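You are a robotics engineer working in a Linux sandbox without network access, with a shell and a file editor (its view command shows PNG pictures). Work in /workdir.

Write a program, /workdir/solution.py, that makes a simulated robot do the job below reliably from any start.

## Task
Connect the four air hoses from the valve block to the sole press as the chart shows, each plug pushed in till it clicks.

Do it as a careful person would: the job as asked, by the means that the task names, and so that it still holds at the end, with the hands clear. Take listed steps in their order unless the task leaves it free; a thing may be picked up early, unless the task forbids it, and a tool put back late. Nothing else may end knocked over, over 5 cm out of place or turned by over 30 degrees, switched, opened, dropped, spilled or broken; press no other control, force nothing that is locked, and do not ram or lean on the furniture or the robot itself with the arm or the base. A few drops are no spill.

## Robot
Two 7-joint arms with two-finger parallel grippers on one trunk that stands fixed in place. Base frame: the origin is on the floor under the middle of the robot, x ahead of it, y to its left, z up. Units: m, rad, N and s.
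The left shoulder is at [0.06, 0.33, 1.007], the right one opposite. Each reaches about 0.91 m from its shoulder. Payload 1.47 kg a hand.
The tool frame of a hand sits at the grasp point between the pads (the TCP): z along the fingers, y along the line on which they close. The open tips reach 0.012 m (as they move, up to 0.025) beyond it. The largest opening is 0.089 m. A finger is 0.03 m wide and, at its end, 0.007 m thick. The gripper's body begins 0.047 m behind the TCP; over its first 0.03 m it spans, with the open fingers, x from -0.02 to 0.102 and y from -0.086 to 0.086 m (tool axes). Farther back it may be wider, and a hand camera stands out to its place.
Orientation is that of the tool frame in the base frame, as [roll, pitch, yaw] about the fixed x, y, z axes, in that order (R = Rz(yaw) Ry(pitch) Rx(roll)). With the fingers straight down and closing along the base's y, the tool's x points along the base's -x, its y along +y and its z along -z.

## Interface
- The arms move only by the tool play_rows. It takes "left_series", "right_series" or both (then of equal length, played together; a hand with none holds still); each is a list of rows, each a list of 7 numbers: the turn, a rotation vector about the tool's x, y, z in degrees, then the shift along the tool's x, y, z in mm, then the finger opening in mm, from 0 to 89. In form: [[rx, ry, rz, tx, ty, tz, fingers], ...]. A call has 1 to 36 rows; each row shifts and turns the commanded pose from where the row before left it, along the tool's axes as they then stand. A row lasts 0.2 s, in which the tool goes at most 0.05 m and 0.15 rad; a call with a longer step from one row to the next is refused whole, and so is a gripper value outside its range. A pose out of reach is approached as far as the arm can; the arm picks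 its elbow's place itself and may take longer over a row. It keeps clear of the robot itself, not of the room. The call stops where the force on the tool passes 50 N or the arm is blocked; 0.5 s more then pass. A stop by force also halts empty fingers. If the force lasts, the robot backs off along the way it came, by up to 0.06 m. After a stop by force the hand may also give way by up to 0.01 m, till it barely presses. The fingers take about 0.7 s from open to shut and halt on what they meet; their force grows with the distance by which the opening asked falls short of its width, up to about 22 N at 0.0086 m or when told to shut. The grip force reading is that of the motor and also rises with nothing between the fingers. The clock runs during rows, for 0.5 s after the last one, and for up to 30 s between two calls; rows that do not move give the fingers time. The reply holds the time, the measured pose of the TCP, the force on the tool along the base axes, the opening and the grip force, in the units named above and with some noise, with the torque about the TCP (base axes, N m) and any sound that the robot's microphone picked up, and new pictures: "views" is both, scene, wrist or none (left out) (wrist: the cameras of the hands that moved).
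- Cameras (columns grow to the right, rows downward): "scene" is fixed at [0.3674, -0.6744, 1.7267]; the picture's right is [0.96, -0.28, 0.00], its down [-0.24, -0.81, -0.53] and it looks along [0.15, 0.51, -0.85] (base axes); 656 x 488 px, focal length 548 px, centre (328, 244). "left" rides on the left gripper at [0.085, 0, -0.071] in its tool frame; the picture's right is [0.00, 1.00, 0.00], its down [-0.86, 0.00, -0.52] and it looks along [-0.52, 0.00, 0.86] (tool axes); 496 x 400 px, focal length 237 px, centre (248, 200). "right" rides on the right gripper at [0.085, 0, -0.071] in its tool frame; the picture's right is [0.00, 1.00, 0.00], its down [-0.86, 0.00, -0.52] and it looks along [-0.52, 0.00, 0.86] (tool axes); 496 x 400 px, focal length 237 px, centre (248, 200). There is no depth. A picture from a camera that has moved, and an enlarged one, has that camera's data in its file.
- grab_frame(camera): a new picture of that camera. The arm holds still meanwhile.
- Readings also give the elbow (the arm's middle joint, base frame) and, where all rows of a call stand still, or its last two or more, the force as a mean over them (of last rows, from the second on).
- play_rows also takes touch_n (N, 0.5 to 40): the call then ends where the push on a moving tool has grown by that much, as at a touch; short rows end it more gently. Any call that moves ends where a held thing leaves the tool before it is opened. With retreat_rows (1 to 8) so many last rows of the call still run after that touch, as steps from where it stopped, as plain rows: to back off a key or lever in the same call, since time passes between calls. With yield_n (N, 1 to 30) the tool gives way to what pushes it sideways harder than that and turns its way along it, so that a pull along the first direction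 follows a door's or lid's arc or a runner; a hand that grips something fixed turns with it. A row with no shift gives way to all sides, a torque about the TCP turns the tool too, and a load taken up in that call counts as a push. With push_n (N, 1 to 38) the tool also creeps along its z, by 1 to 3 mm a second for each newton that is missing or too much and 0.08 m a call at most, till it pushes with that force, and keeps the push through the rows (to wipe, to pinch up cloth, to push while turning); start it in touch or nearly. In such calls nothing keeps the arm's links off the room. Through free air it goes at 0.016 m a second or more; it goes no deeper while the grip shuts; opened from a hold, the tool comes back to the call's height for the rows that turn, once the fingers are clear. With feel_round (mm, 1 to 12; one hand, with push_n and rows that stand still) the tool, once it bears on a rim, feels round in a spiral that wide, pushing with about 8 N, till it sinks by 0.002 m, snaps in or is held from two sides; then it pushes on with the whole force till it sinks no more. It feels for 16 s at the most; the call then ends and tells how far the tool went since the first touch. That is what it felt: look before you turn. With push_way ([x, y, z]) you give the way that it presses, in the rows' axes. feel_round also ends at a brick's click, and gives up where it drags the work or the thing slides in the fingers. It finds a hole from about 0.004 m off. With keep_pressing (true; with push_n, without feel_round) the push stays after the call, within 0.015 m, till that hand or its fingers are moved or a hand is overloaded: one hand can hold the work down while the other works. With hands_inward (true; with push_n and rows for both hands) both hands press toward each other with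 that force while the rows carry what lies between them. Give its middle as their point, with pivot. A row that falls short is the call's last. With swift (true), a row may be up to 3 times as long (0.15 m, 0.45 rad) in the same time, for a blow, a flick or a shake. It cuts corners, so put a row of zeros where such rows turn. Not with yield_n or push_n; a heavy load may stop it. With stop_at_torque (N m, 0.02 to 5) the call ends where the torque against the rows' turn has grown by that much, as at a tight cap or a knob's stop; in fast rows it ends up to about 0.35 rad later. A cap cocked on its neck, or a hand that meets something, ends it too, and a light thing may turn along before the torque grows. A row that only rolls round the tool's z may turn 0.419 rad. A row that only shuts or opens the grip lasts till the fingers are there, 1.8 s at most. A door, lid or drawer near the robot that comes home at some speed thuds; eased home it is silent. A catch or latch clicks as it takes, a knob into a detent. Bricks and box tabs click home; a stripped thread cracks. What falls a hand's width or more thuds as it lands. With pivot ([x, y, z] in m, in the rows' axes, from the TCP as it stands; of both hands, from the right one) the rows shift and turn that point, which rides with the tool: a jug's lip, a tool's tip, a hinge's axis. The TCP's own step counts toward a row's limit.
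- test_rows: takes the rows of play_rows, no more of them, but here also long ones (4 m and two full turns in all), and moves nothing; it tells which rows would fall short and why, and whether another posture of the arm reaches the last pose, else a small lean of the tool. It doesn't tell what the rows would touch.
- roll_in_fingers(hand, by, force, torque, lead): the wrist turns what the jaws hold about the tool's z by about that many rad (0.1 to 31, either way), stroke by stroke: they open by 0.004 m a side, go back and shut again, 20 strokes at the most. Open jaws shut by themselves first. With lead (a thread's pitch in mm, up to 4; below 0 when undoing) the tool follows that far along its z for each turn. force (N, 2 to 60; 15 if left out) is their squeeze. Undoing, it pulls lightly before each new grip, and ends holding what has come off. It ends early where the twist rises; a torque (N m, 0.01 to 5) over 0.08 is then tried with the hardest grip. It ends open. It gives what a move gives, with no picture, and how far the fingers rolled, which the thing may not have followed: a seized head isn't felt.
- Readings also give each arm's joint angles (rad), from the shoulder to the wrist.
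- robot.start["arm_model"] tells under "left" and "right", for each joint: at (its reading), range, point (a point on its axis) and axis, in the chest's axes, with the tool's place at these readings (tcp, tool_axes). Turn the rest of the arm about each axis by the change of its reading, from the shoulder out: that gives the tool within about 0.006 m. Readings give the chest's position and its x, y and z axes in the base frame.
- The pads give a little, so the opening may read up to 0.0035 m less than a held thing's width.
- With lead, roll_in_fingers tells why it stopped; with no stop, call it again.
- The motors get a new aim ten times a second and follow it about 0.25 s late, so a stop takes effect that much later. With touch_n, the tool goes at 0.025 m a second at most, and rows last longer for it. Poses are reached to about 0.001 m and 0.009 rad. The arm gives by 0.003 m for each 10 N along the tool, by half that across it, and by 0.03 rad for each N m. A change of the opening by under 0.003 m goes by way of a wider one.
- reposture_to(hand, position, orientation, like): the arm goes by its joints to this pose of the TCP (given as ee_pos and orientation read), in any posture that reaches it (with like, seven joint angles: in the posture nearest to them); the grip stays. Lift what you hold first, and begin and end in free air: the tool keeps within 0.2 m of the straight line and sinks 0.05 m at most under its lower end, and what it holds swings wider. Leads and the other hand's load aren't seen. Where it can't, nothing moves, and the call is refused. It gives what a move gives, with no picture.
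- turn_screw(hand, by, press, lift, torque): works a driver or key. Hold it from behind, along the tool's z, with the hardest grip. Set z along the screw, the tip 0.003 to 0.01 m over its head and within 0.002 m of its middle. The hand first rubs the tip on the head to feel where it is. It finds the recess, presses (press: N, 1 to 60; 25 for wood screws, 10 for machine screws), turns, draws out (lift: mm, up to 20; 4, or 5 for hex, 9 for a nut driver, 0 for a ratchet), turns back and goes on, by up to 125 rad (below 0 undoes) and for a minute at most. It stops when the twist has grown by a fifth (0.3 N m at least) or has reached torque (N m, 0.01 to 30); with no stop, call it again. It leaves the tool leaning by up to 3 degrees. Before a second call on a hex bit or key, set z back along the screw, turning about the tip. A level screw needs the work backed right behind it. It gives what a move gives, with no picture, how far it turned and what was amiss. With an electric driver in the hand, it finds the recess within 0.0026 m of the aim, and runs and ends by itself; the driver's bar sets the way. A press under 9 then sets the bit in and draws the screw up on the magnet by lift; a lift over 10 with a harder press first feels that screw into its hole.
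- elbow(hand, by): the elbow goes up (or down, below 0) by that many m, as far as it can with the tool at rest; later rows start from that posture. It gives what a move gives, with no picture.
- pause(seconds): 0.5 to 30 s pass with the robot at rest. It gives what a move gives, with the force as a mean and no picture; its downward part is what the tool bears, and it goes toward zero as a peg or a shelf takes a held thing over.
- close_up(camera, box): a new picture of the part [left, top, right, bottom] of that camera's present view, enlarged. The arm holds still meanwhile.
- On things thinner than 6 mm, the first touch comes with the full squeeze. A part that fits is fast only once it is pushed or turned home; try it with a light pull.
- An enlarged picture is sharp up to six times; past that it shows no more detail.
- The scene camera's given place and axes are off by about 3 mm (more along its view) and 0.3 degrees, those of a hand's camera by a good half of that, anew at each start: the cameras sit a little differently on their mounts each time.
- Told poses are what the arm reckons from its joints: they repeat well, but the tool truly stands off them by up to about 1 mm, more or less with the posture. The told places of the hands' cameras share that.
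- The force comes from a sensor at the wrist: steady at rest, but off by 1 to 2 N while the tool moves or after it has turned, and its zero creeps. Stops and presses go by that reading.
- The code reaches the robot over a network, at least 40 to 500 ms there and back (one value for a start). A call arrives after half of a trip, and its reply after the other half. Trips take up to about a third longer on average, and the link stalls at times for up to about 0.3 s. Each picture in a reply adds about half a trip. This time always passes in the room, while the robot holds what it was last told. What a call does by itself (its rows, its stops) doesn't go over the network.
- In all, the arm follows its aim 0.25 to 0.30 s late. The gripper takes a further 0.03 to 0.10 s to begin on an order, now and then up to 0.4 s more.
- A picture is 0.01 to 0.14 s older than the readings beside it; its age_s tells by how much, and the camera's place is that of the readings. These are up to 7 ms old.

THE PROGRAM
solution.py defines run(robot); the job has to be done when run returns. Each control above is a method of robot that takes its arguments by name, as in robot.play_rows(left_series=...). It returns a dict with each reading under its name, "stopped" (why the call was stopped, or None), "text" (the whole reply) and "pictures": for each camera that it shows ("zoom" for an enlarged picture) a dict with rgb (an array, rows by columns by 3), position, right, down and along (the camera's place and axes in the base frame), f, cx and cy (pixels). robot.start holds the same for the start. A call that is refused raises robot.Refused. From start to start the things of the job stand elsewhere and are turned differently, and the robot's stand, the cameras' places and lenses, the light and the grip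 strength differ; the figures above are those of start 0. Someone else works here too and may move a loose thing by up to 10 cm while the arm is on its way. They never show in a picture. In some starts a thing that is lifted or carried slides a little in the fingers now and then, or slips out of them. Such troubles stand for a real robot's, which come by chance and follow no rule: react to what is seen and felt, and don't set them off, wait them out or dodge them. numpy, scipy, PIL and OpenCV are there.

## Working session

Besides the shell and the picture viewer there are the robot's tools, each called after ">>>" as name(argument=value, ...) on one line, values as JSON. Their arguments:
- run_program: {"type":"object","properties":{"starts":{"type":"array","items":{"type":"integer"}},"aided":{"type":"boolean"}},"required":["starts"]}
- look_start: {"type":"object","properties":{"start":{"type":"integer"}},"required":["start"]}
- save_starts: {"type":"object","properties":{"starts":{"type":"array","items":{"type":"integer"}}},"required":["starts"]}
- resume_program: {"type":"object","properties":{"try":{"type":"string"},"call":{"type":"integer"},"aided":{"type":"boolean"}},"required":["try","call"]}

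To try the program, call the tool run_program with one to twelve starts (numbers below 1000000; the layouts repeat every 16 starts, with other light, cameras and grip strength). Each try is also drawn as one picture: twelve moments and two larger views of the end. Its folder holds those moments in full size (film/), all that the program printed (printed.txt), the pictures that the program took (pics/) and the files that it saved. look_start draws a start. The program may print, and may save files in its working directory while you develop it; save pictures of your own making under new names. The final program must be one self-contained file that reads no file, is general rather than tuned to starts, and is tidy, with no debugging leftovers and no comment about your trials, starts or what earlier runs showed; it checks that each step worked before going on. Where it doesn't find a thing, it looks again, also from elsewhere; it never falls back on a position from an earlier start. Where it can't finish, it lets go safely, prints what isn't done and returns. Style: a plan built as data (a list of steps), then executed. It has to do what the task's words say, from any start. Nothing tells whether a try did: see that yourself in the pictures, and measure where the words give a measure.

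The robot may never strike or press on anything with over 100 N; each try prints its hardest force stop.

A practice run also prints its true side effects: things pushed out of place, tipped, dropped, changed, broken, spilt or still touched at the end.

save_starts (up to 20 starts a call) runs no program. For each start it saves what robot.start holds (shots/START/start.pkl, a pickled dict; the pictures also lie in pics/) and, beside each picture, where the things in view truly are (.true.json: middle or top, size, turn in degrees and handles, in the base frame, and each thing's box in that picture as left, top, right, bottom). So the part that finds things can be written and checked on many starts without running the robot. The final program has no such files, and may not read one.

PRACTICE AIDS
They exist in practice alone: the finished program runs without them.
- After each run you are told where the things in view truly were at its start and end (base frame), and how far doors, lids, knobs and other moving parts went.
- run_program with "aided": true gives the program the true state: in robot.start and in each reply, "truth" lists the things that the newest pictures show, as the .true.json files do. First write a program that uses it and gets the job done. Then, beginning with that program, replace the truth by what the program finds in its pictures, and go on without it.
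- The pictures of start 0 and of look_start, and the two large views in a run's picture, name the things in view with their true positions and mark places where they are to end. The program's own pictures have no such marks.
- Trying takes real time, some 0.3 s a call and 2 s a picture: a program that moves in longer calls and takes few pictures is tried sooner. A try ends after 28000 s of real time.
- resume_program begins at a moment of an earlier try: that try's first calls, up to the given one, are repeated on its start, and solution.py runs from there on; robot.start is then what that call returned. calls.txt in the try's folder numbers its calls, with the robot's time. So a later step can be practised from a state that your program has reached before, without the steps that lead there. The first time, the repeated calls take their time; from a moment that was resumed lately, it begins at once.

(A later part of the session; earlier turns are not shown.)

View /tmp/m.png

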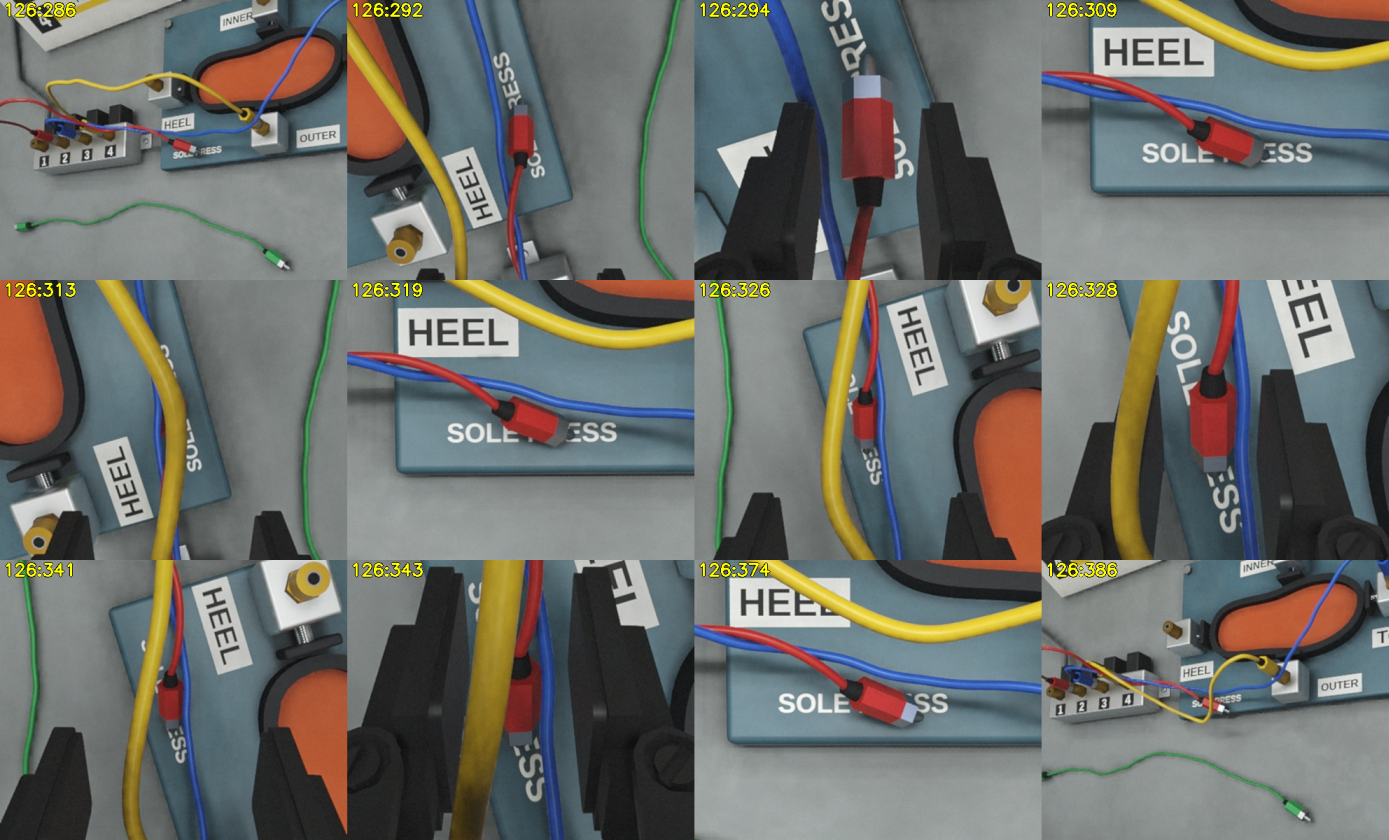

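```bash
cd /workdir; wc -l dev/p*.py; cat dev/build.sh; cat dev/p5_job.py
```

```text
  150 dev/p1_geo.py
  503 dev/p2_vision.py
  180 dev/p3_arm.py
  305 dev/p4_cell.py
  594 dev/p5_job.py
 1732 total
#!/bin/bash
cd /workdir
cat dev/p1_geo.py > solution.py; echo >> solution.py; cat dev/p2_vision.py >> solution.py; echo >> solution.py; cat dev/p3_arm.py dev/p4_cell.py dev/p5_job.py >> solution.py
for x in "$@"; do cat dev/$x.py >> solution.py; done
python -c "import ast;ast.parse(open('solution.py').read())"; wc -l solution.py


# ---------------------------------------------------------------- the job

Step = namedtuple("Step", "colour port mate")      # mate: the port for the hose's other end

Plug = namedtuple("Plug", "place axes room")       # room: up to the nearest other hose

TRIES = (9, 15, 21, 27)                             # for each step, by the end of each round
LIGHT_TOUCH, SNAG, RIM_PUSH, HOME_PUSH, HARDEST_PUSH = 3.0, 6.0, 6.5, 12.5, 21.0
TUGS = (7.0, 9.0, 12.0)                             # on a hose that is caught
PROUD, ON_RIM = 0.002, 0.0075                       # gaps under a plug's collar: not home, and the pin not in
NUDGES = [(0, 0), (0.0025, 0), (-0.0025, 0), (0, 0.002), (0, -0.002), (0.005, 0), (-0.005, 0)]
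ENTRIES = (-0.03, 0.05, -0.04, 0.04)                # from the socket toward the hand


class Job:
    """What the robot knows of the job, and the actions that its steps are made of."""

    def __init__(self, robot):
        self.robot = robot
        self.arms = [Arm(robot, name) for name in HANDS]
        self.bench = None
        self.last_seen = {colour: [] for colour in COLOURS}
        self.tried = {colour: [] for colour in COLOURS}      # (action, how the plug lay)
        self.proud = {}                                      # port: the gap under its plug's collar

    # Getting about.

    def nearest_arms(self, point):
        return sorted(self.arms, key=lambda arm: length(arm.shoulder - point))

    def travel(self, arm, postures):
        """Take the first of the postures that the arm can get to without sweeping over the bench."""
        for joints in postures:
            if self.bench is None or self.bench.arm_gap(arm, np.linspace(arm.joints, joints, 15)[1:]) > 0.03:
                if arm.reposture(joints):
                    return True
        return False

    def is_low(self, arm):
        return self.bench is not None and arm.pose.place[2] < self.bench.level + STAGING - 0.03

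    def rise(self, arm, *poses):
        """Go through the poses and on upward; tells whether the hand got clear of the hoses."""
        reach = poses[-1].place - arm.shoulder
        high = shifted(poses[-1], max(0, self.bench.level + STAGING + 0.02 - poses[-1].place[2]) * UP
                       - max(0, length(reach) - 0.55) / 2 * toward(heading(reach)))
        try:
            return not arm.move(*poses, arm.drawn_in(high), touch=SNAG)
        except Setback:
            return not self.is_low(arm)

    def unhook(self, arm, pull):
        """Give way to a hose that hangs on a finger and let it drop; tells whether the hand got clear."""
        slack = shifted(arm.aim, 0.05 * toward(heading(pull)))
        if self.bench.leeway(slack, WIDE_OPEN) < 0.005 or arm.move(slack, touch=SNAG):
            return False
        arm.grip(WIDE_OPEN)
        return self.rise(arm, slack)

    def withdraw(self, arm):
        """Open the fingers and rise from among the hoses, by another way if one holds the hand."""
        if arm.opening < GRIP_OPENING:
            arm.grip(GRIP_OPENING)
        start, (_, aside, ahead), opening, free = arm.aim, arm.aim.axes.T, arm.opening, arm.force
        flat, inward = ahead * (1, 1, 0), toward(heading(arm.shoulder - start.place))
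        ways = [(-ahead, then) for then in (-ahead, UP + flat, -3 * flat, UP + aside, UP - aside)]
        for count, (first, then) in enumerate(ways + [(UP, UP + inward), (UP, UP + aside), (UP, UP - aside)]):
            with contextlib.suppress(Setback):
                if count:
                    arm.opening = opening
                    arm.move(shifted(start, 0.03 * first), touch=SNAG)
                if (self.rise(arm, shifted(start, 0.03 * first), shifted(start, 0.03 * (first + then)))
                        or count % 2 and self.unhook(arm, arm.force - free)):
                    return
        raise Setback(f"the {arm.name} hand is caught")

    def park(self, *arms):
        """Put the hands aside, where their cameras overlook the bench."""
        for arm in arms:
            if self.is_low(arm):
                self.withdraw(arm)
            if arm.opening < WIDE_OPEN:
                arm.grip(WIDE_OPEN)
            out = np.sign(arm.shoulder[1])
            rest = looking(np.array([0.38, out * 0.47, 1.24]), np.array([0.43, out * 0.28, BENCH_GUESS]))
            if length(arm.pose.place - rest.place) > 0.02 and not self.travel(arm, arm.postures(rest)):
                arm.move(Pose((arm.aim.place + rest.place) / 2, arm.aim.axes))
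                if not self.travel(arm, arm.postures(rest)):
                    raise Setback(f"the {arm.name} hand finds no way aside")

    def camera_at(self, eye, target):
        """The arm that has brought its camera to eye, with target clear of the fingers, or None."""
        for arm, other in itertools.permutations(self.nearest_arms(target)):
            postures = arm.postures(looking(eye, target, 0.2))
            if postures:
                self.park(other)
                if self.travel(arm, postures):
                    return arm
        return None

    def look_from(self, eye, target, span):
        arm = self.camera_at(eye, target)
        return arm and arm.look(target, span)

    # Looking the job over.

    def survey(self):
        """Measure the fixtures and return the chart's rows."""
        self.park(*self.arms)
        views = []
        for arm in self.arms:
            self.calibrate(arm)
            views += [arm.look(), View(arm.first_shot, arm.gains)]
        scene = self.robot.start["pictures"]["scene"]
        views.append(View(scene, grey_gains(scene["rgb"])))
        valves, press = self.find_fixture(VALVE_BLOCK, views), self.find_fixture(SOLE_PRESS, views)
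        self.bench = Bench(valves, press)
        middle = (valves.place + press.place) / 2
        for aside, span in ((0.07, 0.8), (0.18, 0.7), (-0.05, 0.7), (0.35, 0.9), (-0.25, 0.9)):
            view = self.look_from(middle + (-0.13, aside, 0.42), middle + (0.3, aside, 0.13), span)
            rows = view and read_chart(view)
            if rows:
                return rows
        raise Setback("the chart can't be read")

    def calibrate(self, arm):
        """Find how the hand's camera sits, holding the open fingers over the light bench top."""
        views = []
        for x, y in ((0.56, 0.4), (0.62, 0.25), (0.5, 0.12), (0.66, 0.45)):
            eye = np.array([x, y * np.sign(arm.shoulder[1]), 1.18])
            if self.travel(arm, arm.postures(looking(eye, eye + (0.06, 0, -0.44)))):
                views.append(arm.look())
                offset = mount_offset(views)
                if offset is not None:
                    arm.offset = offset
                    break
        self.park(arm)

    def find_fixture(self, fixture, views):
        more = (self.look_from(np.array([0.5, y, 1.2]), np.array([0.65, y, BENCH_GUESS]), 0.8)
                for y in (0.1, -0.2, 0.35, -0.45))
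        eyes = itertools.cycle([(-0.09, 0, 0.41), (-0.19, 0.05, 0.4), (-0.14, -0.08, 0.42), (-0.02, 0.03, 0.4)])
        for view in itertools.chain(views, filter(None, more)):
            rough = spot_fixture(view, fixture, BENCH_GUESS)
            close = rough and self.look_from(rough.place + next(eyes), rough.place + 0.06 * UP, 0.47)
            exact = close and measure_fixture(close, fixture, spot_fixture(close, fixture, BENCH_GUESS) or rough)
            if exact:
                return exact
        raise Setback(f"the {fixture['name']} isn't to be seen")

    def loose_plugs(self, view, colour, level):
        """The plugs of this colour in a view, without the sockets and what is seated in them."""
        posts = np.array([port + rise * UP for name, port in self.bench.ports.items() for rise in (-0.01, 0, 0.02)
                          if (self.bench.plugged.get(name) == colour if rise > 0 else colour == "yellow")])
        return [self.with_room(view, colour, plug) for plug in spot_plugs(view, colour, level)
                if length(plug.place - self.bench.ports["HEEL"]) < 0.75
                and np.all(length(np.cross(posts.reshape(-1, 3) - view.eye, unit(plug.place - view.eye))) > 0.011)]

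    def loose_ends(self, colour):
        return 2 - list(self.bench.plugged.values()).count(colour)

    def lying_beside(self, colour):
        return [other for other in COLOURS if other != colour and self.loose_ends(other)]

    def with_room(self, view, colour, plug):
        return Plug(plug.place, plug.axes, room_beside(view, plug, self.lying_beside(colour)))

    def bench_views(self, near, closely):
        """Pictures of the bench from the parked hands; closely, from over each part of it too."""
        front, back = ([placed(self.bench.strip, (x, y, 0)) for y in (0, 0.35, -0.35)] for x in (0, 0.24))
        for spot in near + front + back:
            self.park(*self.arms)
            yield self.nearest_arms(spot)[0].look(spot, 0.5)
        for spot in front + back if closely else ():
            yield self.look_from(spot + (-0.1, 0, 0.44), spot, 0.5)

    def find_plugs(self, colour, closely=False):
        """The loose plugs of one hose; closely, each is confirmed and measured from nearby."""
        wanted, found, tried = self.loose_ends(colour), [], []
        for view in filter(None, self.bench_views([plug.place for plug in self.last_seen[colour]], closely)):
            for plug in self.loose_plugs(view, colour, self.bench.level + FLAT):
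                if view.shows(plug.place, 25) and is_new(plug, tried + found) and len(found) < wanted:
                    tried.append(plug)
                    if closely or self.bench.gap(plug.place) < 0.005:
                        plug = self.examine(colour, plug, view.eye)
                    if plug and is_new(plug, found):
                        found.append(plug)
            if len(found) == wanted:
                break
        self.park(*self.arms)
        self.last_seen[colour] = found
        return found

    def examine(self, colour, rough, eye):
        """The exact pose of a plug that was spotted from eye and may lie higher than it seemed."""
        spot = rough.place + 0.03 * unit(eye - rough.place)
        for over in ((-0.05, 0, 0.33), (-0.18, 0.03, 0.31), (0.04, -0.04, 0.34)):
            view = self.look_from(spot + over, spot, 0.17)
            plug = view and self.measure_plug(view, colour, rough, (0, 0.04, 0.08, -0.04))
            if plug:
                return plug
        return None

    def measure_plug(self, view, colour, guess, rises=(0, 0.02, -0.02)):
        """Spotting takes a plug to lie flat and in full view, so guess itself is a start for the fit too."""
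        sightings = (self.loose_plugs(view, colour, guess.place[2] + rise) for rise in rises)
        spotted = (rough for plugs in sightings
                   for rough in sorted(plugs, key=lambda plug: length(plug.place - guess.place))[:2])
        tilted = abs(guess.axes[2, 2]) > 0.15
        for rough in itertools.chain([guess], spotted) if tilted else itertools.chain(spotted, [guess]):
            plug = fit_plug(view, colour, rough)
            if plug:
                return self.with_room(view, colour, plug)
        return None

    def inspect(self):
        """Look at the plugs that are in until each is seen to be home. One that stands higher than
        the others on its fixture is noted as proud, and one that is gone is struck off the record."""
        plugged, self.proud = self.bench.plugged, {}
        for fixture, pose in self.bench.fixtures:
            sockets = {name: self.bench.ports[name] for name in fixture["ports"] if name in plugged}
            least, bare = np.full(len(sockets), np.nan), []
            for eye in ((-0.33, 0, 0.35), (-0.31, 0.1, 0.35), (-0.25, -0.1, 0.39), (-0.27, 0, 0.37)):
                arm = not np.all(least < PROUD) and self.camera_at(pose.place + eye, pose.place + 0.08 * UP)
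                if arm:
                    views = {name: arm.look(socket + 0.01 * UP, 0.11) for name, socket in sockets.items()}
                    gaps = [collar_gap(views[name], plugged[name], socket) for name, socket in sockets.items()]
                    least = np.fmin(least, gaps - np.nanmedian(gaps + [0]))
                    bare.append([bare_share(views[name], socket) for name, socket in sockets.items()])
            for name, gap, shares in zip(sockets, least, zip(*bare)):
                if gap >= PROUD:
                    self.proud[name] = gap
                elif np.isnan(gap) and np.mean(shares) > 0.2:
                    del plugged[name]

    # The plan.

    def plan(self, rows):
        """Two steps for each hose, from the press outward, so that no hand reaches over a hose to a valve."""
        rows = sorted(rows, key=lambda row: length(self.bench.ports[row[0]] - self.bench.ports["HEEL"]))
        return [step for valve, colour, cylinder in rows
                for step in (Step(colour, valve, cylinder), Step(colour, cylinder, valve))]

    def ends_for(self, step, plugs):
        """The plug for this step, if it is among these, and the place of the hose's other end."""
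        lead = self.bench.ports[step.port] - self.bench.ports[step.mate]
        if len(plugs) == 2:
            tail, head = sorted(plugs, key=lambda plug: plug.place @ lead)
            return head, tail.place
        if plugs and step.mate not in self.bench.plugged and plugs[0].axes[:, 2] @ lead < 0:
            return None, plugs[0].place
        return plugs[0] if plugs else None, self.bench.ports[step.mate]

    def precedence(self, step):
        """Of a hose's two ends, one that may have to be towed out goes first, while the other is loose.
        Else that one does which disturbs the other less: a drawn tail follows the hose, but one that
        the springy hose pushes may leave the bench."""
        plugs = self.last_seen[step.colour]
        head, tail = self.ends_for(step, plugs)
        if len(plugs) < 2:
            return 1 if head else 0
        slack = length(head.place - tail) - ARCH_LOSS - length(self.bench.ports[step.port] - tail)
        room = max(0, placed(inverse(self.bench.strip), tail)[0] + 0.1)
        return 10 * max(0, 0.4 * slack - room) + max(0.3 * slack, -slack) - 0.5 * self.bench.needs_tow(head)

    # Taking a plug and laying it down.

    def approach(self, colour, plug, route, shifts):
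        """Bring the open fingers over a plug, looking at it on the way; returns it as it lies now."""
        arm, room = route.arm, 1
        for near, span, leeway in ((False, 0.22, 0.05), (True, 0.11, 0.015)):
< truncated lines 286-342 >
...t no hose stays lying on it."""
        arm.move(*poses[nearest(poses, arm.aim):], step=0.03, swing=0.12, touch=SNAG)
        if arm.empty:
            arm.move(Pose(arm.aim.place, axes_from(-UP, arm.aim.axes[:, 0])), still=2, touch=SNAG)
        else:
            arm.move(shifted(arm.aim, -(LIFT + 0.002) * UP), step=0.003, touch=LIGHT_TOUCH)

    def set_out(self, routes):
        """The first of the routes to whose beginning its arm gets, or None."""
        return next((route for route in routes if self.travel(route.arm, [route.joints])), None)

    def clutter(self, colour):
        """Points not to lay a plug on: the other hoses on the bench, and where it has lain awkwardly."""
        points = [np.reshape([plug.place for _, plug in self.tried[colour]], (-1, 3))]
        for view in itertools.islice(self.bench_views([], False), 3 * bool(self.lying_beside(colour))):
            points += [view.on_level(np.argwhere(view.mask(other))[:, ::-1], self.bench.level + HOSE_RADIUS)
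                       for other in self.lying_beside(colour)]
        return np.concatenate(points)

    def lay_aside(self, step, plug, tail, shifts=BODY_SHIFTS):
        """Move a plug that is hemmed in to the free strip; tells whether a hand could get at it."""
        lead = self.bench.ports[step.port] - self.bench.ports[step.mate]
        rests = self.bench.rests(plug, tail, lead, self.clutter(step.colour))
        route = self.set_out(self.bench.removals(self.arms, plug, rests, shifts))
        if route:
            plug = self.approach(step.colour, plug, route, shifts)
            deeper = 0.004
            if plug.room < FINGER_ROOM and shifts is BODY_SHIFTS:      # stay above the hose beside it
                deeper = np.clip(plug.place[2] - GRIP_DEPTH - self.bench.level - 1.7 * HOSE_RADIUS, -0.0025, deeper)
            self.pinch(route.arm, self.grasp(step.colour, plug, route.lean, shifts), deeper)
            self.lay_down(route.arm, route.poses)
        return route is not None

    def lift_by_neck(self, step, plug, tail):
        return self.lay_aside(step, plug, tail, NECK_SHIFTS)

    def tow(self, step, plug, tail):
        """Draw a plug away from the fixtures by the hose's other end; tells whether that was loose for it."""
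        stuck = plug.place if plug else self.bench.ports[step.port]
        other = next((other for other in self.last_seen[step.colour] if other is not plug), None)
        return (other is not None and (plug is None or self.bench.needs_tow(plug))
                and self.lay_aside(Step(step.colour, step.mate, step.port), other, stuck))

    def rake(self, step, plug, tail):
        """Drag a plug away from what it lies against; tells whether a hand could get at it."""
        route = self.set_out(self.bench.strokes(self.nearest_arms(plug.place), plug))
        if route:
            arm, first, last = route.arm, route.poses[0], route.poses[-1]
            arm.opening = 0
            arm.move(shifted(first, LOOKOUT * UP))
            if arm.move(shifted(first, 0.015 * UP), touch=SNAG):
                raise Setback(f"something lies over the {step.colour} plug")
            arm.move(shifted(first, -0.008 * UP), step=0.0015, touch=LIGHT_TOUCH)
            arm.move(shifted(arm.aim, last.place - first.place), step=0.0015, touch=2 * SNAG, push_n=SNAG)
            arm.aim = arm.pose
            arm.move(shifted(arm.aim, 0.02 * UP))
        return route is not None

    def draw_out(self, step, plug, tail):
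        """Draw a hose to the free strip by a part near its end; tells whether a hand could get at one."""
        bench = self.bench
        lead = bench.ports[step.port] - bench.ports[step.mate]
        middle = np.r_[bench.strip.place[0] + 0.12, tail[1] + 0.5 * lead[1], bench.level + 0.03]
        eyes = (-0.21, 0, 0.42), (-0.08, 0.09, 0.45), (-0.08, -0.09, 0.45)
        views = [self.look_from(middle + eye, middle, 0.7) for eye in eyes]
        self.park(*self.arms)
        hoses = [trace_hose(views, colour, bench.level) if all(views) else np.zeros((0, 3)) for colour in COLOURS]
        hoses = [points[bench.gap(points) > 0.002] for points in hoses]
        own, others = hoses.pop(COLOURS.index(step.colour)), np.concatenate(hoses)
        handles = []
        for run, handle in hose_handles(own, tail):
            over = others[others[:, 2] > handle.place[2] - 0.015]
            room = length((over - handle.place)[:, :2]).min(initial=0.028)
            repeats = sum(lies_alike(handle, lay, 0.03) for _, lay in self.tried[step.colour])
            handles.append((0.15 * repeats - run - 8 * room, handle))
        for _, handle in best_first(handles)[:8]:
            rests = bench.rests(handle, tail, 0.15 * unit(lead), others)
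            route = self.set_out(bench.removals(self.arms, handle, rests, SIDE_SHIFTS))
            if route:
                self.tried[step.colour].append((self.draw_out, handle))
                grasp, route.arm.opening = self.grasp(step.colour, handle, route.lean, SIDE_SHIFTS), GRIP_OPENING
                route.arm.move(shifted(grasp, 0.02 * UP), touch=SNAG)
                self.pinch(route.arm, grasp, 0.006)
                self.lay_down(route.arm, route.poses)
                return True
        return False

    # Plugging it in.

    def line_up(self, arm, step, held, side, entry):
        """Bring the pin just over the socket, going down so far beside it as entry says.

        Returns the socket's place and the plug's pose in the hand.
        """
        port, views = Pose(self.bench.ports[step.port], np.eye(3)), []
        socket = port.place
        for gap, span in ((HOVER - PIN_LENGTH, 0.15), (0.007, 0.105)):
            if not self.bench.can_seat(seat_for(port.place, held, side), held):
                raise Setback(f"the {step.colour} plug sits badly in the fingers")
            poses = [seat_for(socket + (gap + PIN_LENGTH) * UP, held, side)]
            beside = shifted(poses[0], entry * toward(side))
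            if views and entry and self.bench.can_seat(shifted(beside, -0.005 * UP), held):
                poses = [shifted(poses[0], 0.09 * UP), shifted(beside, 0.09 * UP), beside] + poses
            self.carry(arm, step.colour, poses)
            views.append(arm.look(socket + (gap / 2 + 0.012) * UP, span))
            held = self.measure_held(arm, step.colour, held, views[-1])
            seen, support = fit_shape(views, "brass", socket_outline, port, (0.0006,) * 3 + (1e-4,) * 3,
                                      (0.003, 0.002, 0.0012, 0.0007))
            if support > 0.35 and length(seen.place - port.place) < 0.005:
                socket = seen.place
        return socket, held

    def push(self, arm, seat, hardest=HARDEST_PUSH):
        """Push the plug down to its stop, giving way to side forces; tells whether it clicked."""
        arm.move(arm.aim, still=2)
        free, inward = arm.force, toward(heading(arm.shoulder - seat.place))
        by = -(0.005 if arm.pose.place[2] - seat.place[2] > PIN_LENGTH else 0.003) * UP
        for _ in range(20):
            arm.move(shifted(arm.aim, by), step=0.003, still=2)
            load, short = arm.force - free, arm.pose.place[2] - seat.place[2]
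            most, feed = (RIM_PUSH, 0.0015) if short > ON_RIM else (hardest, 0.0022)
            if not arm.holding or short < -0.002 or load[2] > (HOME_PUSH if "snap" in arm.heard else most):
                break
            by = np.r_[np.clip(0.00035 * load[:2], -0.001, 0.001), -feed] + 0.27 * feed * inward * (load[2] > 1.5)
        for _ in range(5):
            load = arm.force - free
            if length(load) > 2.5:
                by = load * (0.0003, 0.0003, 0.0007) - 0.0002 * load[2] * inward
                arm.move(shifted(arm.aim, by), step=0.004, still=2)
        return "snap" in arm.heard

    def push_home(self, arm, colour, socket, held, side):
        """Push a lined-up plug in, with a new grip where it stops half way; tells how it ended."""
        for regrips in range(3):
            if self.push(arm, seat_for(socket, held, side)):
                return "home"
            before, held = held, self.measure_held(arm, colour, held, arm.look(socket + 0.015 * UP, 0.1))
            plug = compose(arm.pose, held)
            gap = placed(plug, COLLAR * UP) - socket
            if gap[2] > ON_RIM or length(gap[:2]) > 0.004 or plug.axes[2, 2] > -0.97:
                return "missed"
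            if regrips == 2 or regrips and length(held.place - before.place) < 0.002:
                return "jammed"
            arm.grip(GRIP_OPENING)
            socket, held = socket + gap * (1, 1, 0), held_at(np.arccos(held.axes[2, 2]), DEEP_GRIP)
            arm.settle(seat_for(socket + gap[2] * UP, held, side))
            arm.grip(0)

    def insert(self, arm, step, held, side):
        """After a miss the aim is nudged. A jam is taken for a hose under the plug's collar, so the
        plug then comes in from the side."""
        misses, entries = 0, itertools.cycle(ENTRIES)
        for count in range(len(NUDGES)):
            socket, held = self.line_up(arm, step, held, side, next(entries) if count > min(misses, 2) else 0)
            socket = socket + turn(side * UP) @ np.r_[NUDGES[misses], 0]
            arm.settle(seat_for(socket + (PIN_LENGTH + 0.002) * UP, held, side))
            outcome = self.push_home(arm, step.colour, socket, held, side)
            if outcome == "home":
                return
            misses += outcome == "missed"
            arm.move(shifted(arm.aim, 0.02 * UP), step=0.004)
        raise Setback(f"the {step.colour} plug didn't click into {step.port}")

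    def plug_in(self, step, plug, tail):
        """Take a plug to its port and push it home; tells whether a hand could get at it."""
        route = plug.room > FINGER_ROOM and self.set_out(self.bench.best_routes(self.arms, plug, step.port, tail))
        if not route:
            return False
        arm, others = route.arm, [other for other in self.last_seen[step.colour] if other is not plug]
        plug = self.approach(step.colour, plug, route, SIDE_SHIFTS)
        if plug.room < FINGER_ROOM - 0.002:
            raise Setback(f"another hose lies against the {step.colour} plug")
        lies_flat = abs(plug.axes[2, 2]) < 0.1
        self.pinch(arm, self.grasp(step.colour, plug, route.lean, SIDE_SHIFTS), 0.006 if lies_flat else 0.003)
        if not arm.holding:
            raise Setback(f"the fingers have no good hold of the {step.colour} plug")
        held = compose(inverse(arm.pose), plug)
        way_back = [shifted(arm.aim, 0.001 * UP)]
        try:
            held = self.measure_held(arm, step.colour, held, arm.look(placed(arm.pose, held.place), 0.09))
            carries = self.bench.carries(arm.aim, held, step.port, tail)
            routes = self.bench.routes(arm, [arm.joints], route.lean, carries)
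            route = next((route for route in routes if arm.reaches(route.poses)), None)
            if route is None:
                raise Setback(f"the {arm.name} hand can't bring the {step.colour} plug to {step.port}")
            way_back = route.poses[::-1]
            self.carry(arm, step.colour, route.poses)
            self.insert(arm, step, held, route.side)
        except Exception:
            self.lay_down(arm, way_back)
            raise
        self.bench.plugged[step.port], self.last_seen[step.colour] = step.colour, others
        return True

    def press_again(self, step):
        """Push a plug back home that its hose has drawn part of the way out."""
        route = self.set_out(self.bench.returns(self.arms, step.port, self.bench.ports[step.mate]))
        if not route:
            raise Setback(f"no hand can get at the plug in {step.port}")
        arm, seat = route.arm, route.poses[-1]
        grasp, arm.opening = shifted(seat, self.proud[step.port] * UP), GRIP_OPENING
        if arm.move(backed_off(grasp), grasp, touch=SNAG):
            raise Setback(f"something is in the way of the {arm.name} hand")
        arm.settle(grasp)
        arm.grip(0)
        self.push(arm, seat, HOME_PUSH)

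    # Carrying the plan out.

    def connect(self, step, closely):
        """Plug one end of a hose in, or else move it to where that can be done. Of the ways to do
        so, that comes first which was tried least on the plug as it lies."""
        plug, tail = self.ends_for(step, self.find_plugs(step.colour, closely))
        if not closely:
            return plug and self.plug_in(step, plug, tail)
        actions = [self.plug_in, self.tow, self.lay_aside, self.lift_by_neck, self.draw_out, self.rake]
        lay = plug or Pose(self.bench.ports[step.port], np.eye(3))
        tried = [action for action, before in self.tried[step.colour] if lies_alike(lay, before, 0.012)]
        for action in sorted(actions if plug else [self.draw_out, self.tow], key=tried.count):
            self.tried[step.colour].append((action, lay))
            if action(step, plug, tail):
                return True
        raise Setback(f"no hand can get at the loose end of the {step.colour} hose")

    def attempt(self, action, *details):
        """Do an action and clear the hands; whatever goes wrong is reported instead of ending the job."""
        for arm in self.arms:
            arm.heard = ""
        for deed in (lambda: action(*details), lambda: self.park(*self.arms)):
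            try:
                deed()
            except Exception as trouble:
                print(f"Setback: {trouble}.")

    def execute(self, steps):
        """Work through the steps, going back to any whose plug has come loose; returns those left undone."""
        tries, undone = dict.fromkeys(steps, 0), steps
        for limit in TRIES:
            for step in [step for step in undone if step.port in self.proud]:
                self.attempt(self.press_again, step)
            while due := [step for step in steps if step.port not in self.bench.plugged and tries[step] < limit]:
                ends = [step for step in due if step.colour == due[0].colour]
                if len(ends) == 2:
                    self.attempt(self.find_plugs, due[0].colour)
                step = min(ends, key=self.precedence)
                self.attempt(self.connect, step, tries[step] > 0)
                tries[step] += 1
                if any("pop" in arm.heard for arm in self.arms):
                    self.attempt(self.inspect)
            self.attempt(self.inspect)
            undone = [step for step in steps if step.port not in self.bench.plugged or step.port in self.proud]
            if not undone:
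                break
        return undone


def run(robot):
    job = Job(robot)
    try:
        steps = job.plan(job.survey())
    except (Setback, robot.Refused) as trouble:
        print(f"No hose is connected: {trouble}.")
        return
    undone = [f"{step.colour} to {step.port}" for step in job.execute(steps)]
    print(f"Not done: {', '.join(undone)}." if undone else "All four hoses are connected.")
```

```bash
cd /workdir; sed -n 280,348p dev/p5_job.py; cat dev/p3_arm.py
```

```text
                raise Setback(f"the {colour} plug doesn't lie as it was seen")
            room = min(room, plug.room)
        return plug._replace(room=room)

    def grasp(self, colour, plug, lean, shifts):
        """The grasp for a plug that the hand is on its way to; from here on the fingers feel their way."""
        grasp = self.bench.free_grasp(plug, lean, shifts, least=-0.002)
        if grasp is None:
            raise Setback(f"there is no room for the hand at the {colour} plug")
        return grasp

    def pinch(self, arm, grasp, deeper):
        """Lower the fingers to a grasp, or so much deeper as nothing is in their way, and shut them."""
        if arm.move(shifted(grasp, 0.017 * UP), touch=2 * SNAG):
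            raise Setback(f"something is in the way of the {arm.name} hand")
        arm.settle(arm.aim)
        bottom = shifted(arm.aim, -(0.017 + deeper) * UP)
        for _ in range(3):      # a hose or a plug that is touched too early may yet give way
            touched = arm.move(bottom, step=0.0015, touch=LIGHT_TOUCH)
            if not touched or arm.pose.place[2] < grasp.place[2] + 0.002 - min(0, deeper):
                break
        arm.move(shifted(arm.aim, (0.001 if touched else max(0, deeper) / 3) * UP))
        arm.grip(0)
        if deeper < 0 and arm.reading("grip_width") < FLAT + CORNER:      # only its top is between the pads
            arm.grip(GRIP_OPENING)
            arm.move(shifted(arm.aim, -0.002 * UP), step=0.001, touch=LIGHT_TOUCH)
            arm.grip(0)
        if arm.empty:
            raise Setback(f"the {arm.name} fingers shut on nothing")

    def measure_held(self, arm, colour, held, view):
        plug = fit_plug(view, colour, compose(arm.pose, in_pads(held)), held=True)
        seen = plug and compose(inverse(arm.pose), plug)
        return seen if seen and grip_depth(seen) > 0 else in_pads(held)

    def carry(self, arm, colour, poses):
        """Bring a held plug through the poses; where a hose holds the hand back, go back and over it."""
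        for tug in TUGS:
            caught = arm.move(*poses, step=0.03, swing=0.12, still=1, touch=tug)
            if not arm.holding:
                raise Setback(f"the {colour} plug slipped out of the fingers")
            if not caught:
                return
            rest = poses[max(0, nearest(poses, arm.aim) - 4):]
            rises = np.minimum(0.05, 0.02 * np.arange(len(rest)))[::-1]
            poses = rest[:1] + [shifted(pose, rise * UP) for pose, rise in zip(rest, rises)]
        raise Setback(f"the {colour} hose is caught")

    def lay_down(self, arm, poses):
        """Follow the rest of the poses and set down what the hand holds. An empty hand is turned
        fingers down, so that no hose stays lying on it."""
        arm.move(*poses[nearest(poses, arm.aim):], step=0.03, swing=0.12, touch=SNAG)
        if arm.empty:
            arm.move(Pose(arm.aim.place, axes_from(-UP, arm.aim.axes[:, 0])), still=2, touch=SNAG)
        else:
            arm.move(shifted(arm.aim, -(LIFT + 0.002) * UP), step=0.003, touch=LIGHT_TOUCH)

    def set_out(self, routes):
        """The first of the routes to whose beginning its arm gets, or None."""
        return next((route for route in routes if self.travel(route.arm, [route.joints])), None)

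    def clutter(self, colour):
        """Points not to lay a plug on: the other hoses on the bench, and where it has lain awkwardly."""
        points = [np.reshape([plug.place for _, plug in self.tried[colour]], (-1, 3))]
        for view in itertools.islice(self.bench_views([], False), 3 * bool(self.lying_beside(colour))):
            points += [view.on_level(np.argwhere(view.mask(other))[:, ::-1], self.bench.level + HOSE_RADIUS)
                       for other in self.lying_beside(colour)]
        return np.concatenate(points)


# ---------------------------------------------------------------- the arms

MOST_ROWS = 36
WRIST, EASY_REACH = 0.25, 0.685     # the wrist lies so far behind the TCP, and at most so far from the shoulder


class Arm:
    """One arm: its kinematics, its moves and its camera."""

    def __init__(self, robot, name):
        self.robot, self.name, self.reply = robot, name, robot.start
        model = robot.start["arm_model"][name]
        chest = Pose(np.array(robot.start["chest position"]), np.array(robot.start["chest axes"]).T)
        tool_x, _, tool_z = np.array(model["tool_axes"]) @ chest.axes.T
        self.model_joints = np.array(model["at"])
        self.model_tool = Pose(placed(chest, model["tcp"]), axes_from(tool_z, tool_x))
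        self.pivots = placed(chest, model["point"])
        self.hinges = unit(np.array(model["axis"]) @ chest.axes.T)
        self.low, self.high = np.array(model["range"]).T
        self.shoulder = self.pivots[0]
        self.aim, self.opening, self.heard = self.pose, WIDE_OPEN, ""
        self.first_shot = robot.start["pictures"][name]
        self.gains, self.offset = grey_gains(self.first_shot["rgb"]), np.zeros(3)

    def reading(self, what):
        return np.array(self.reply[f"{self.name}_{what}"], float)

    @property
    def pose(self):
        return Pose(self.reading("ee_pos"), Rotation.from_euler("xyz", self.reading("orientation")).as_matrix())

    @property
    def joints(self):
        return self.reading("joint angles")

    @property
    def force(self):
        return self.reading("mean force" if f"{self.name}_mean force" in self.reply else "ft_force")

    @property
    def holding(self):
        return self.opening == 0 and self.reading("grip_width") > 2 * FLAT - 0.003

    @property
    def empty(self):
        return self.reading("grip_width") < 0.001

    # Kinematics.

    def forward(self, joints):
        """The tool's pose at these joint angles, with each joint's point and axis."""
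        axes, shift = np.eye(3), np.zeros(3)
        pivots, hinges = np.empty((7, 3)), np.empty((7, 3))
        for k, change in enumerate(joints - self.model_joints):
            pivots[k], hinges[k] = axes @ self.pivots[k] + shift, axes @ self.hinges[k]
            axes = axes @ turn(change * self.hinges[k])
            shift = pivots[k] - axes @ self.pivots[k]
        return compose(Pose(shift, axes), self.model_tool), pivots, hinges

    def solve(self, goal, joints, rounds=40):
        """The joint angles nearest to the given ones that reach goal, or None."""
        for _ in range(rounds):
            pose, pivots, hinges = self.forward(joints)
            miss = np.r_[goal.place - pose.place, 0.3 * turn_vector(goal.axes @ pose.axes.T)]
            if miss @ miss < 1e-6:
                return joints
            slopes = np.hstack([np.cross(hinges, pose.place - pivots), 0.3 * hinges])
            step = slopes @ np.linalg.solve(slopes.T @ slopes + (1e-4 + 0.1 * miss @ miss) * np.eye(6), miss)
            joints = np.clip(joints + step / max(1, np.abs(step).max() / 0.4), self.low + 0.05, self.high - 0.05)
        return None

    def strain(self, joints):
        """How awkward a posture is: joints near their ends, the elbow straight or swung out."""
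        spare = np.minimum(joints - self.low, self.high - joints)
        return (np.sum(np.maximum(0, 1 - spare / 0.4) ** 2) * 3 + max(0, 1.2 - joints[3]) ** 2 * 4
                + (np.sin(joints[1]) * np.sin(joints[2])) ** 2 + 0.05 * joints[2] ** 2)

    def follow(self, joints, poses):
        """The joint angles at each of the poses, or None where the arm can't go smoothly."""
        track = [joints]
        for pose in poses:
            track.append(self.solve(pose, track[-1], 10))
            if track[-1] is None or np.abs(track[-1] - track[-2]).max() > 0.7:
                return None
        return track[1:]

    def drawn_in(self, goal):
        """The goal, moved toward the shoulder where the arm would be stretched."""
        wrist = placed(goal, -WRIST * UP) - self.shoulder
        over = length(wrist[:2]) - np.sqrt(max(0, EASY_REACH ** 2 - wrist[2] ** 2))
        return shifted(goal, -max(0, over) * toward(heading(wrist)))

    def postures(self, goal):
        """The different postures with the elbow up that reach goal, easiest first."""
        wrist = placed(goal, -WRIST * UP) - self.shoulder
        found = []
        for forearm, bend in ((0, 1.3), (-1.6, 1.3), (1.6, 1.3), (0, -0.6)):
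            seed = np.array([heading(wrist) * self.hinges[0, 2], 0.3, 0, 1.8, forearm, bend, 0])
            tool, _, hinges = self.forward(seed)
            seed[6] = wrap(turn_vector(goal.axes @ tool.axes.T) @ hinges[6])
            for roll in (seed[6], -2.6 * np.sign(seed[6])):
                joints = self.solve(goal, np.r_[seed[:6], roll])
                if joints is not None and all(np.abs(joints - other)[4:].max() > 0.8 for other in found):
                    found.append(joints)
        return sorted(found, key=self.strain)

    # Moves.

    def rows(self, poses):
        steps = [compose(inverse(a), b) for a, b in zip([self.aim] + poses, poses)]
        rows = [np.r_[np.degrees(turn_vector(step.axes)), 1000 * step.place, 1000 * self.opening] for step in steps]
        return {f"{self.name}_series": np.array(rows).tolist()}

    def reaches(self, poses):
        some = poses[::-1][::1 + len(poses) // MOST_ROWS][::-1]
        try:
            return "fall short" not in self.robot.test_rows(**self.rows(some))["text"]
        except self.robot.Refused:
            return False

    def move(self, *goals, step=0.025, swing=0.1, still=0, touch=None, **options):
        """Go straight through the goals; with touch, tells whether a touch of that force ended it."""
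        poses = subdivide(self.aim, goals, step, swing) + [goals[-1]] * still
        if touch:
            options["touch_n"] = touch
        for first in range(0, len(poses), MOST_ROWS):
            part = poses[first:first + MOST_ROWS]
            self.reply = self.robot.play_rows(**self.rows(part), **options)
            self.aim = part[-1]
            self.heard += self.reply.get("heard") or ""
            if self.reply["stopped"] or "out of reach" in self.reply["text"]:
                self.aim = self.pose
                if touch and self.reply["stopped"]:
                    return True
                raise Setback(self.reply["stopped"] or f"the {self.name} hand fell short")
        return False

    def settle(self, goal):
        """Go to goal in free air, and make up for what the joints leave short."""
        self.move(goal, step=0.015, still=1)
        for _ in range(2):
            miss = goal.place - self.pose.place
            if length(miss) > 0.0005:
                self.move(Pose(self.aim.place + miss, goal.axes @ self.pose.axes.T @ self.aim.axes), still=1)

    def grip(self, opening):
        self.opening = opening
        self.move(self.aim, still=2)

    def reposture(self, joints):
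        """Go to this posture by the joints; tells whether the robot found a way."""
        goal = self.forward(joints)[0]
        try:
            self.reply = self.robot.reposture_to(
                hand=self.name, position=goal.place.tolist(), like=joints.tolist(),
                orientation=Rotation.from_matrix(goal.axes).as_euler("xyz").tolist())
        except self.robot.Refused:
            return False
        self.aim = self.pose
        self.heard += self.reply.get("heard") or ""
        if self.reply["stopped"]:
            raise Setback(self.reply["stopped"])
        return True

    # The camera.

    def look(self, target=None, span=None):
        """A new picture; with target, an enlarged one that is about span wide at that point."""
        if target is None:
            return View(self.robot.grab_frame(camera=self.name)["pictures"][self.name], self.gains, self.offset)
        shot = self.first_shot
        size = np.array(shot["rgb"].shape[1::-1])
        local = (placed(inverse(self.pose), target) - CAMERA_PLACE) @ CAMERA_AXES
        scale = shot["f"] / max(local[2], 0.05)
        half = size / 2 * np.clip(span * scale / size[0], 1 / 6, 1)
        middle = np.clip((shot["cx"], shot["cy"]) + scale * local[:2], half, size - half)
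        reply = self.robot.close_up(camera=self.name, box=np.r_[middle - half, middle + half].tolist())
        return View(reply["pictures"]["zoom"], self.gains, self.offset)
```

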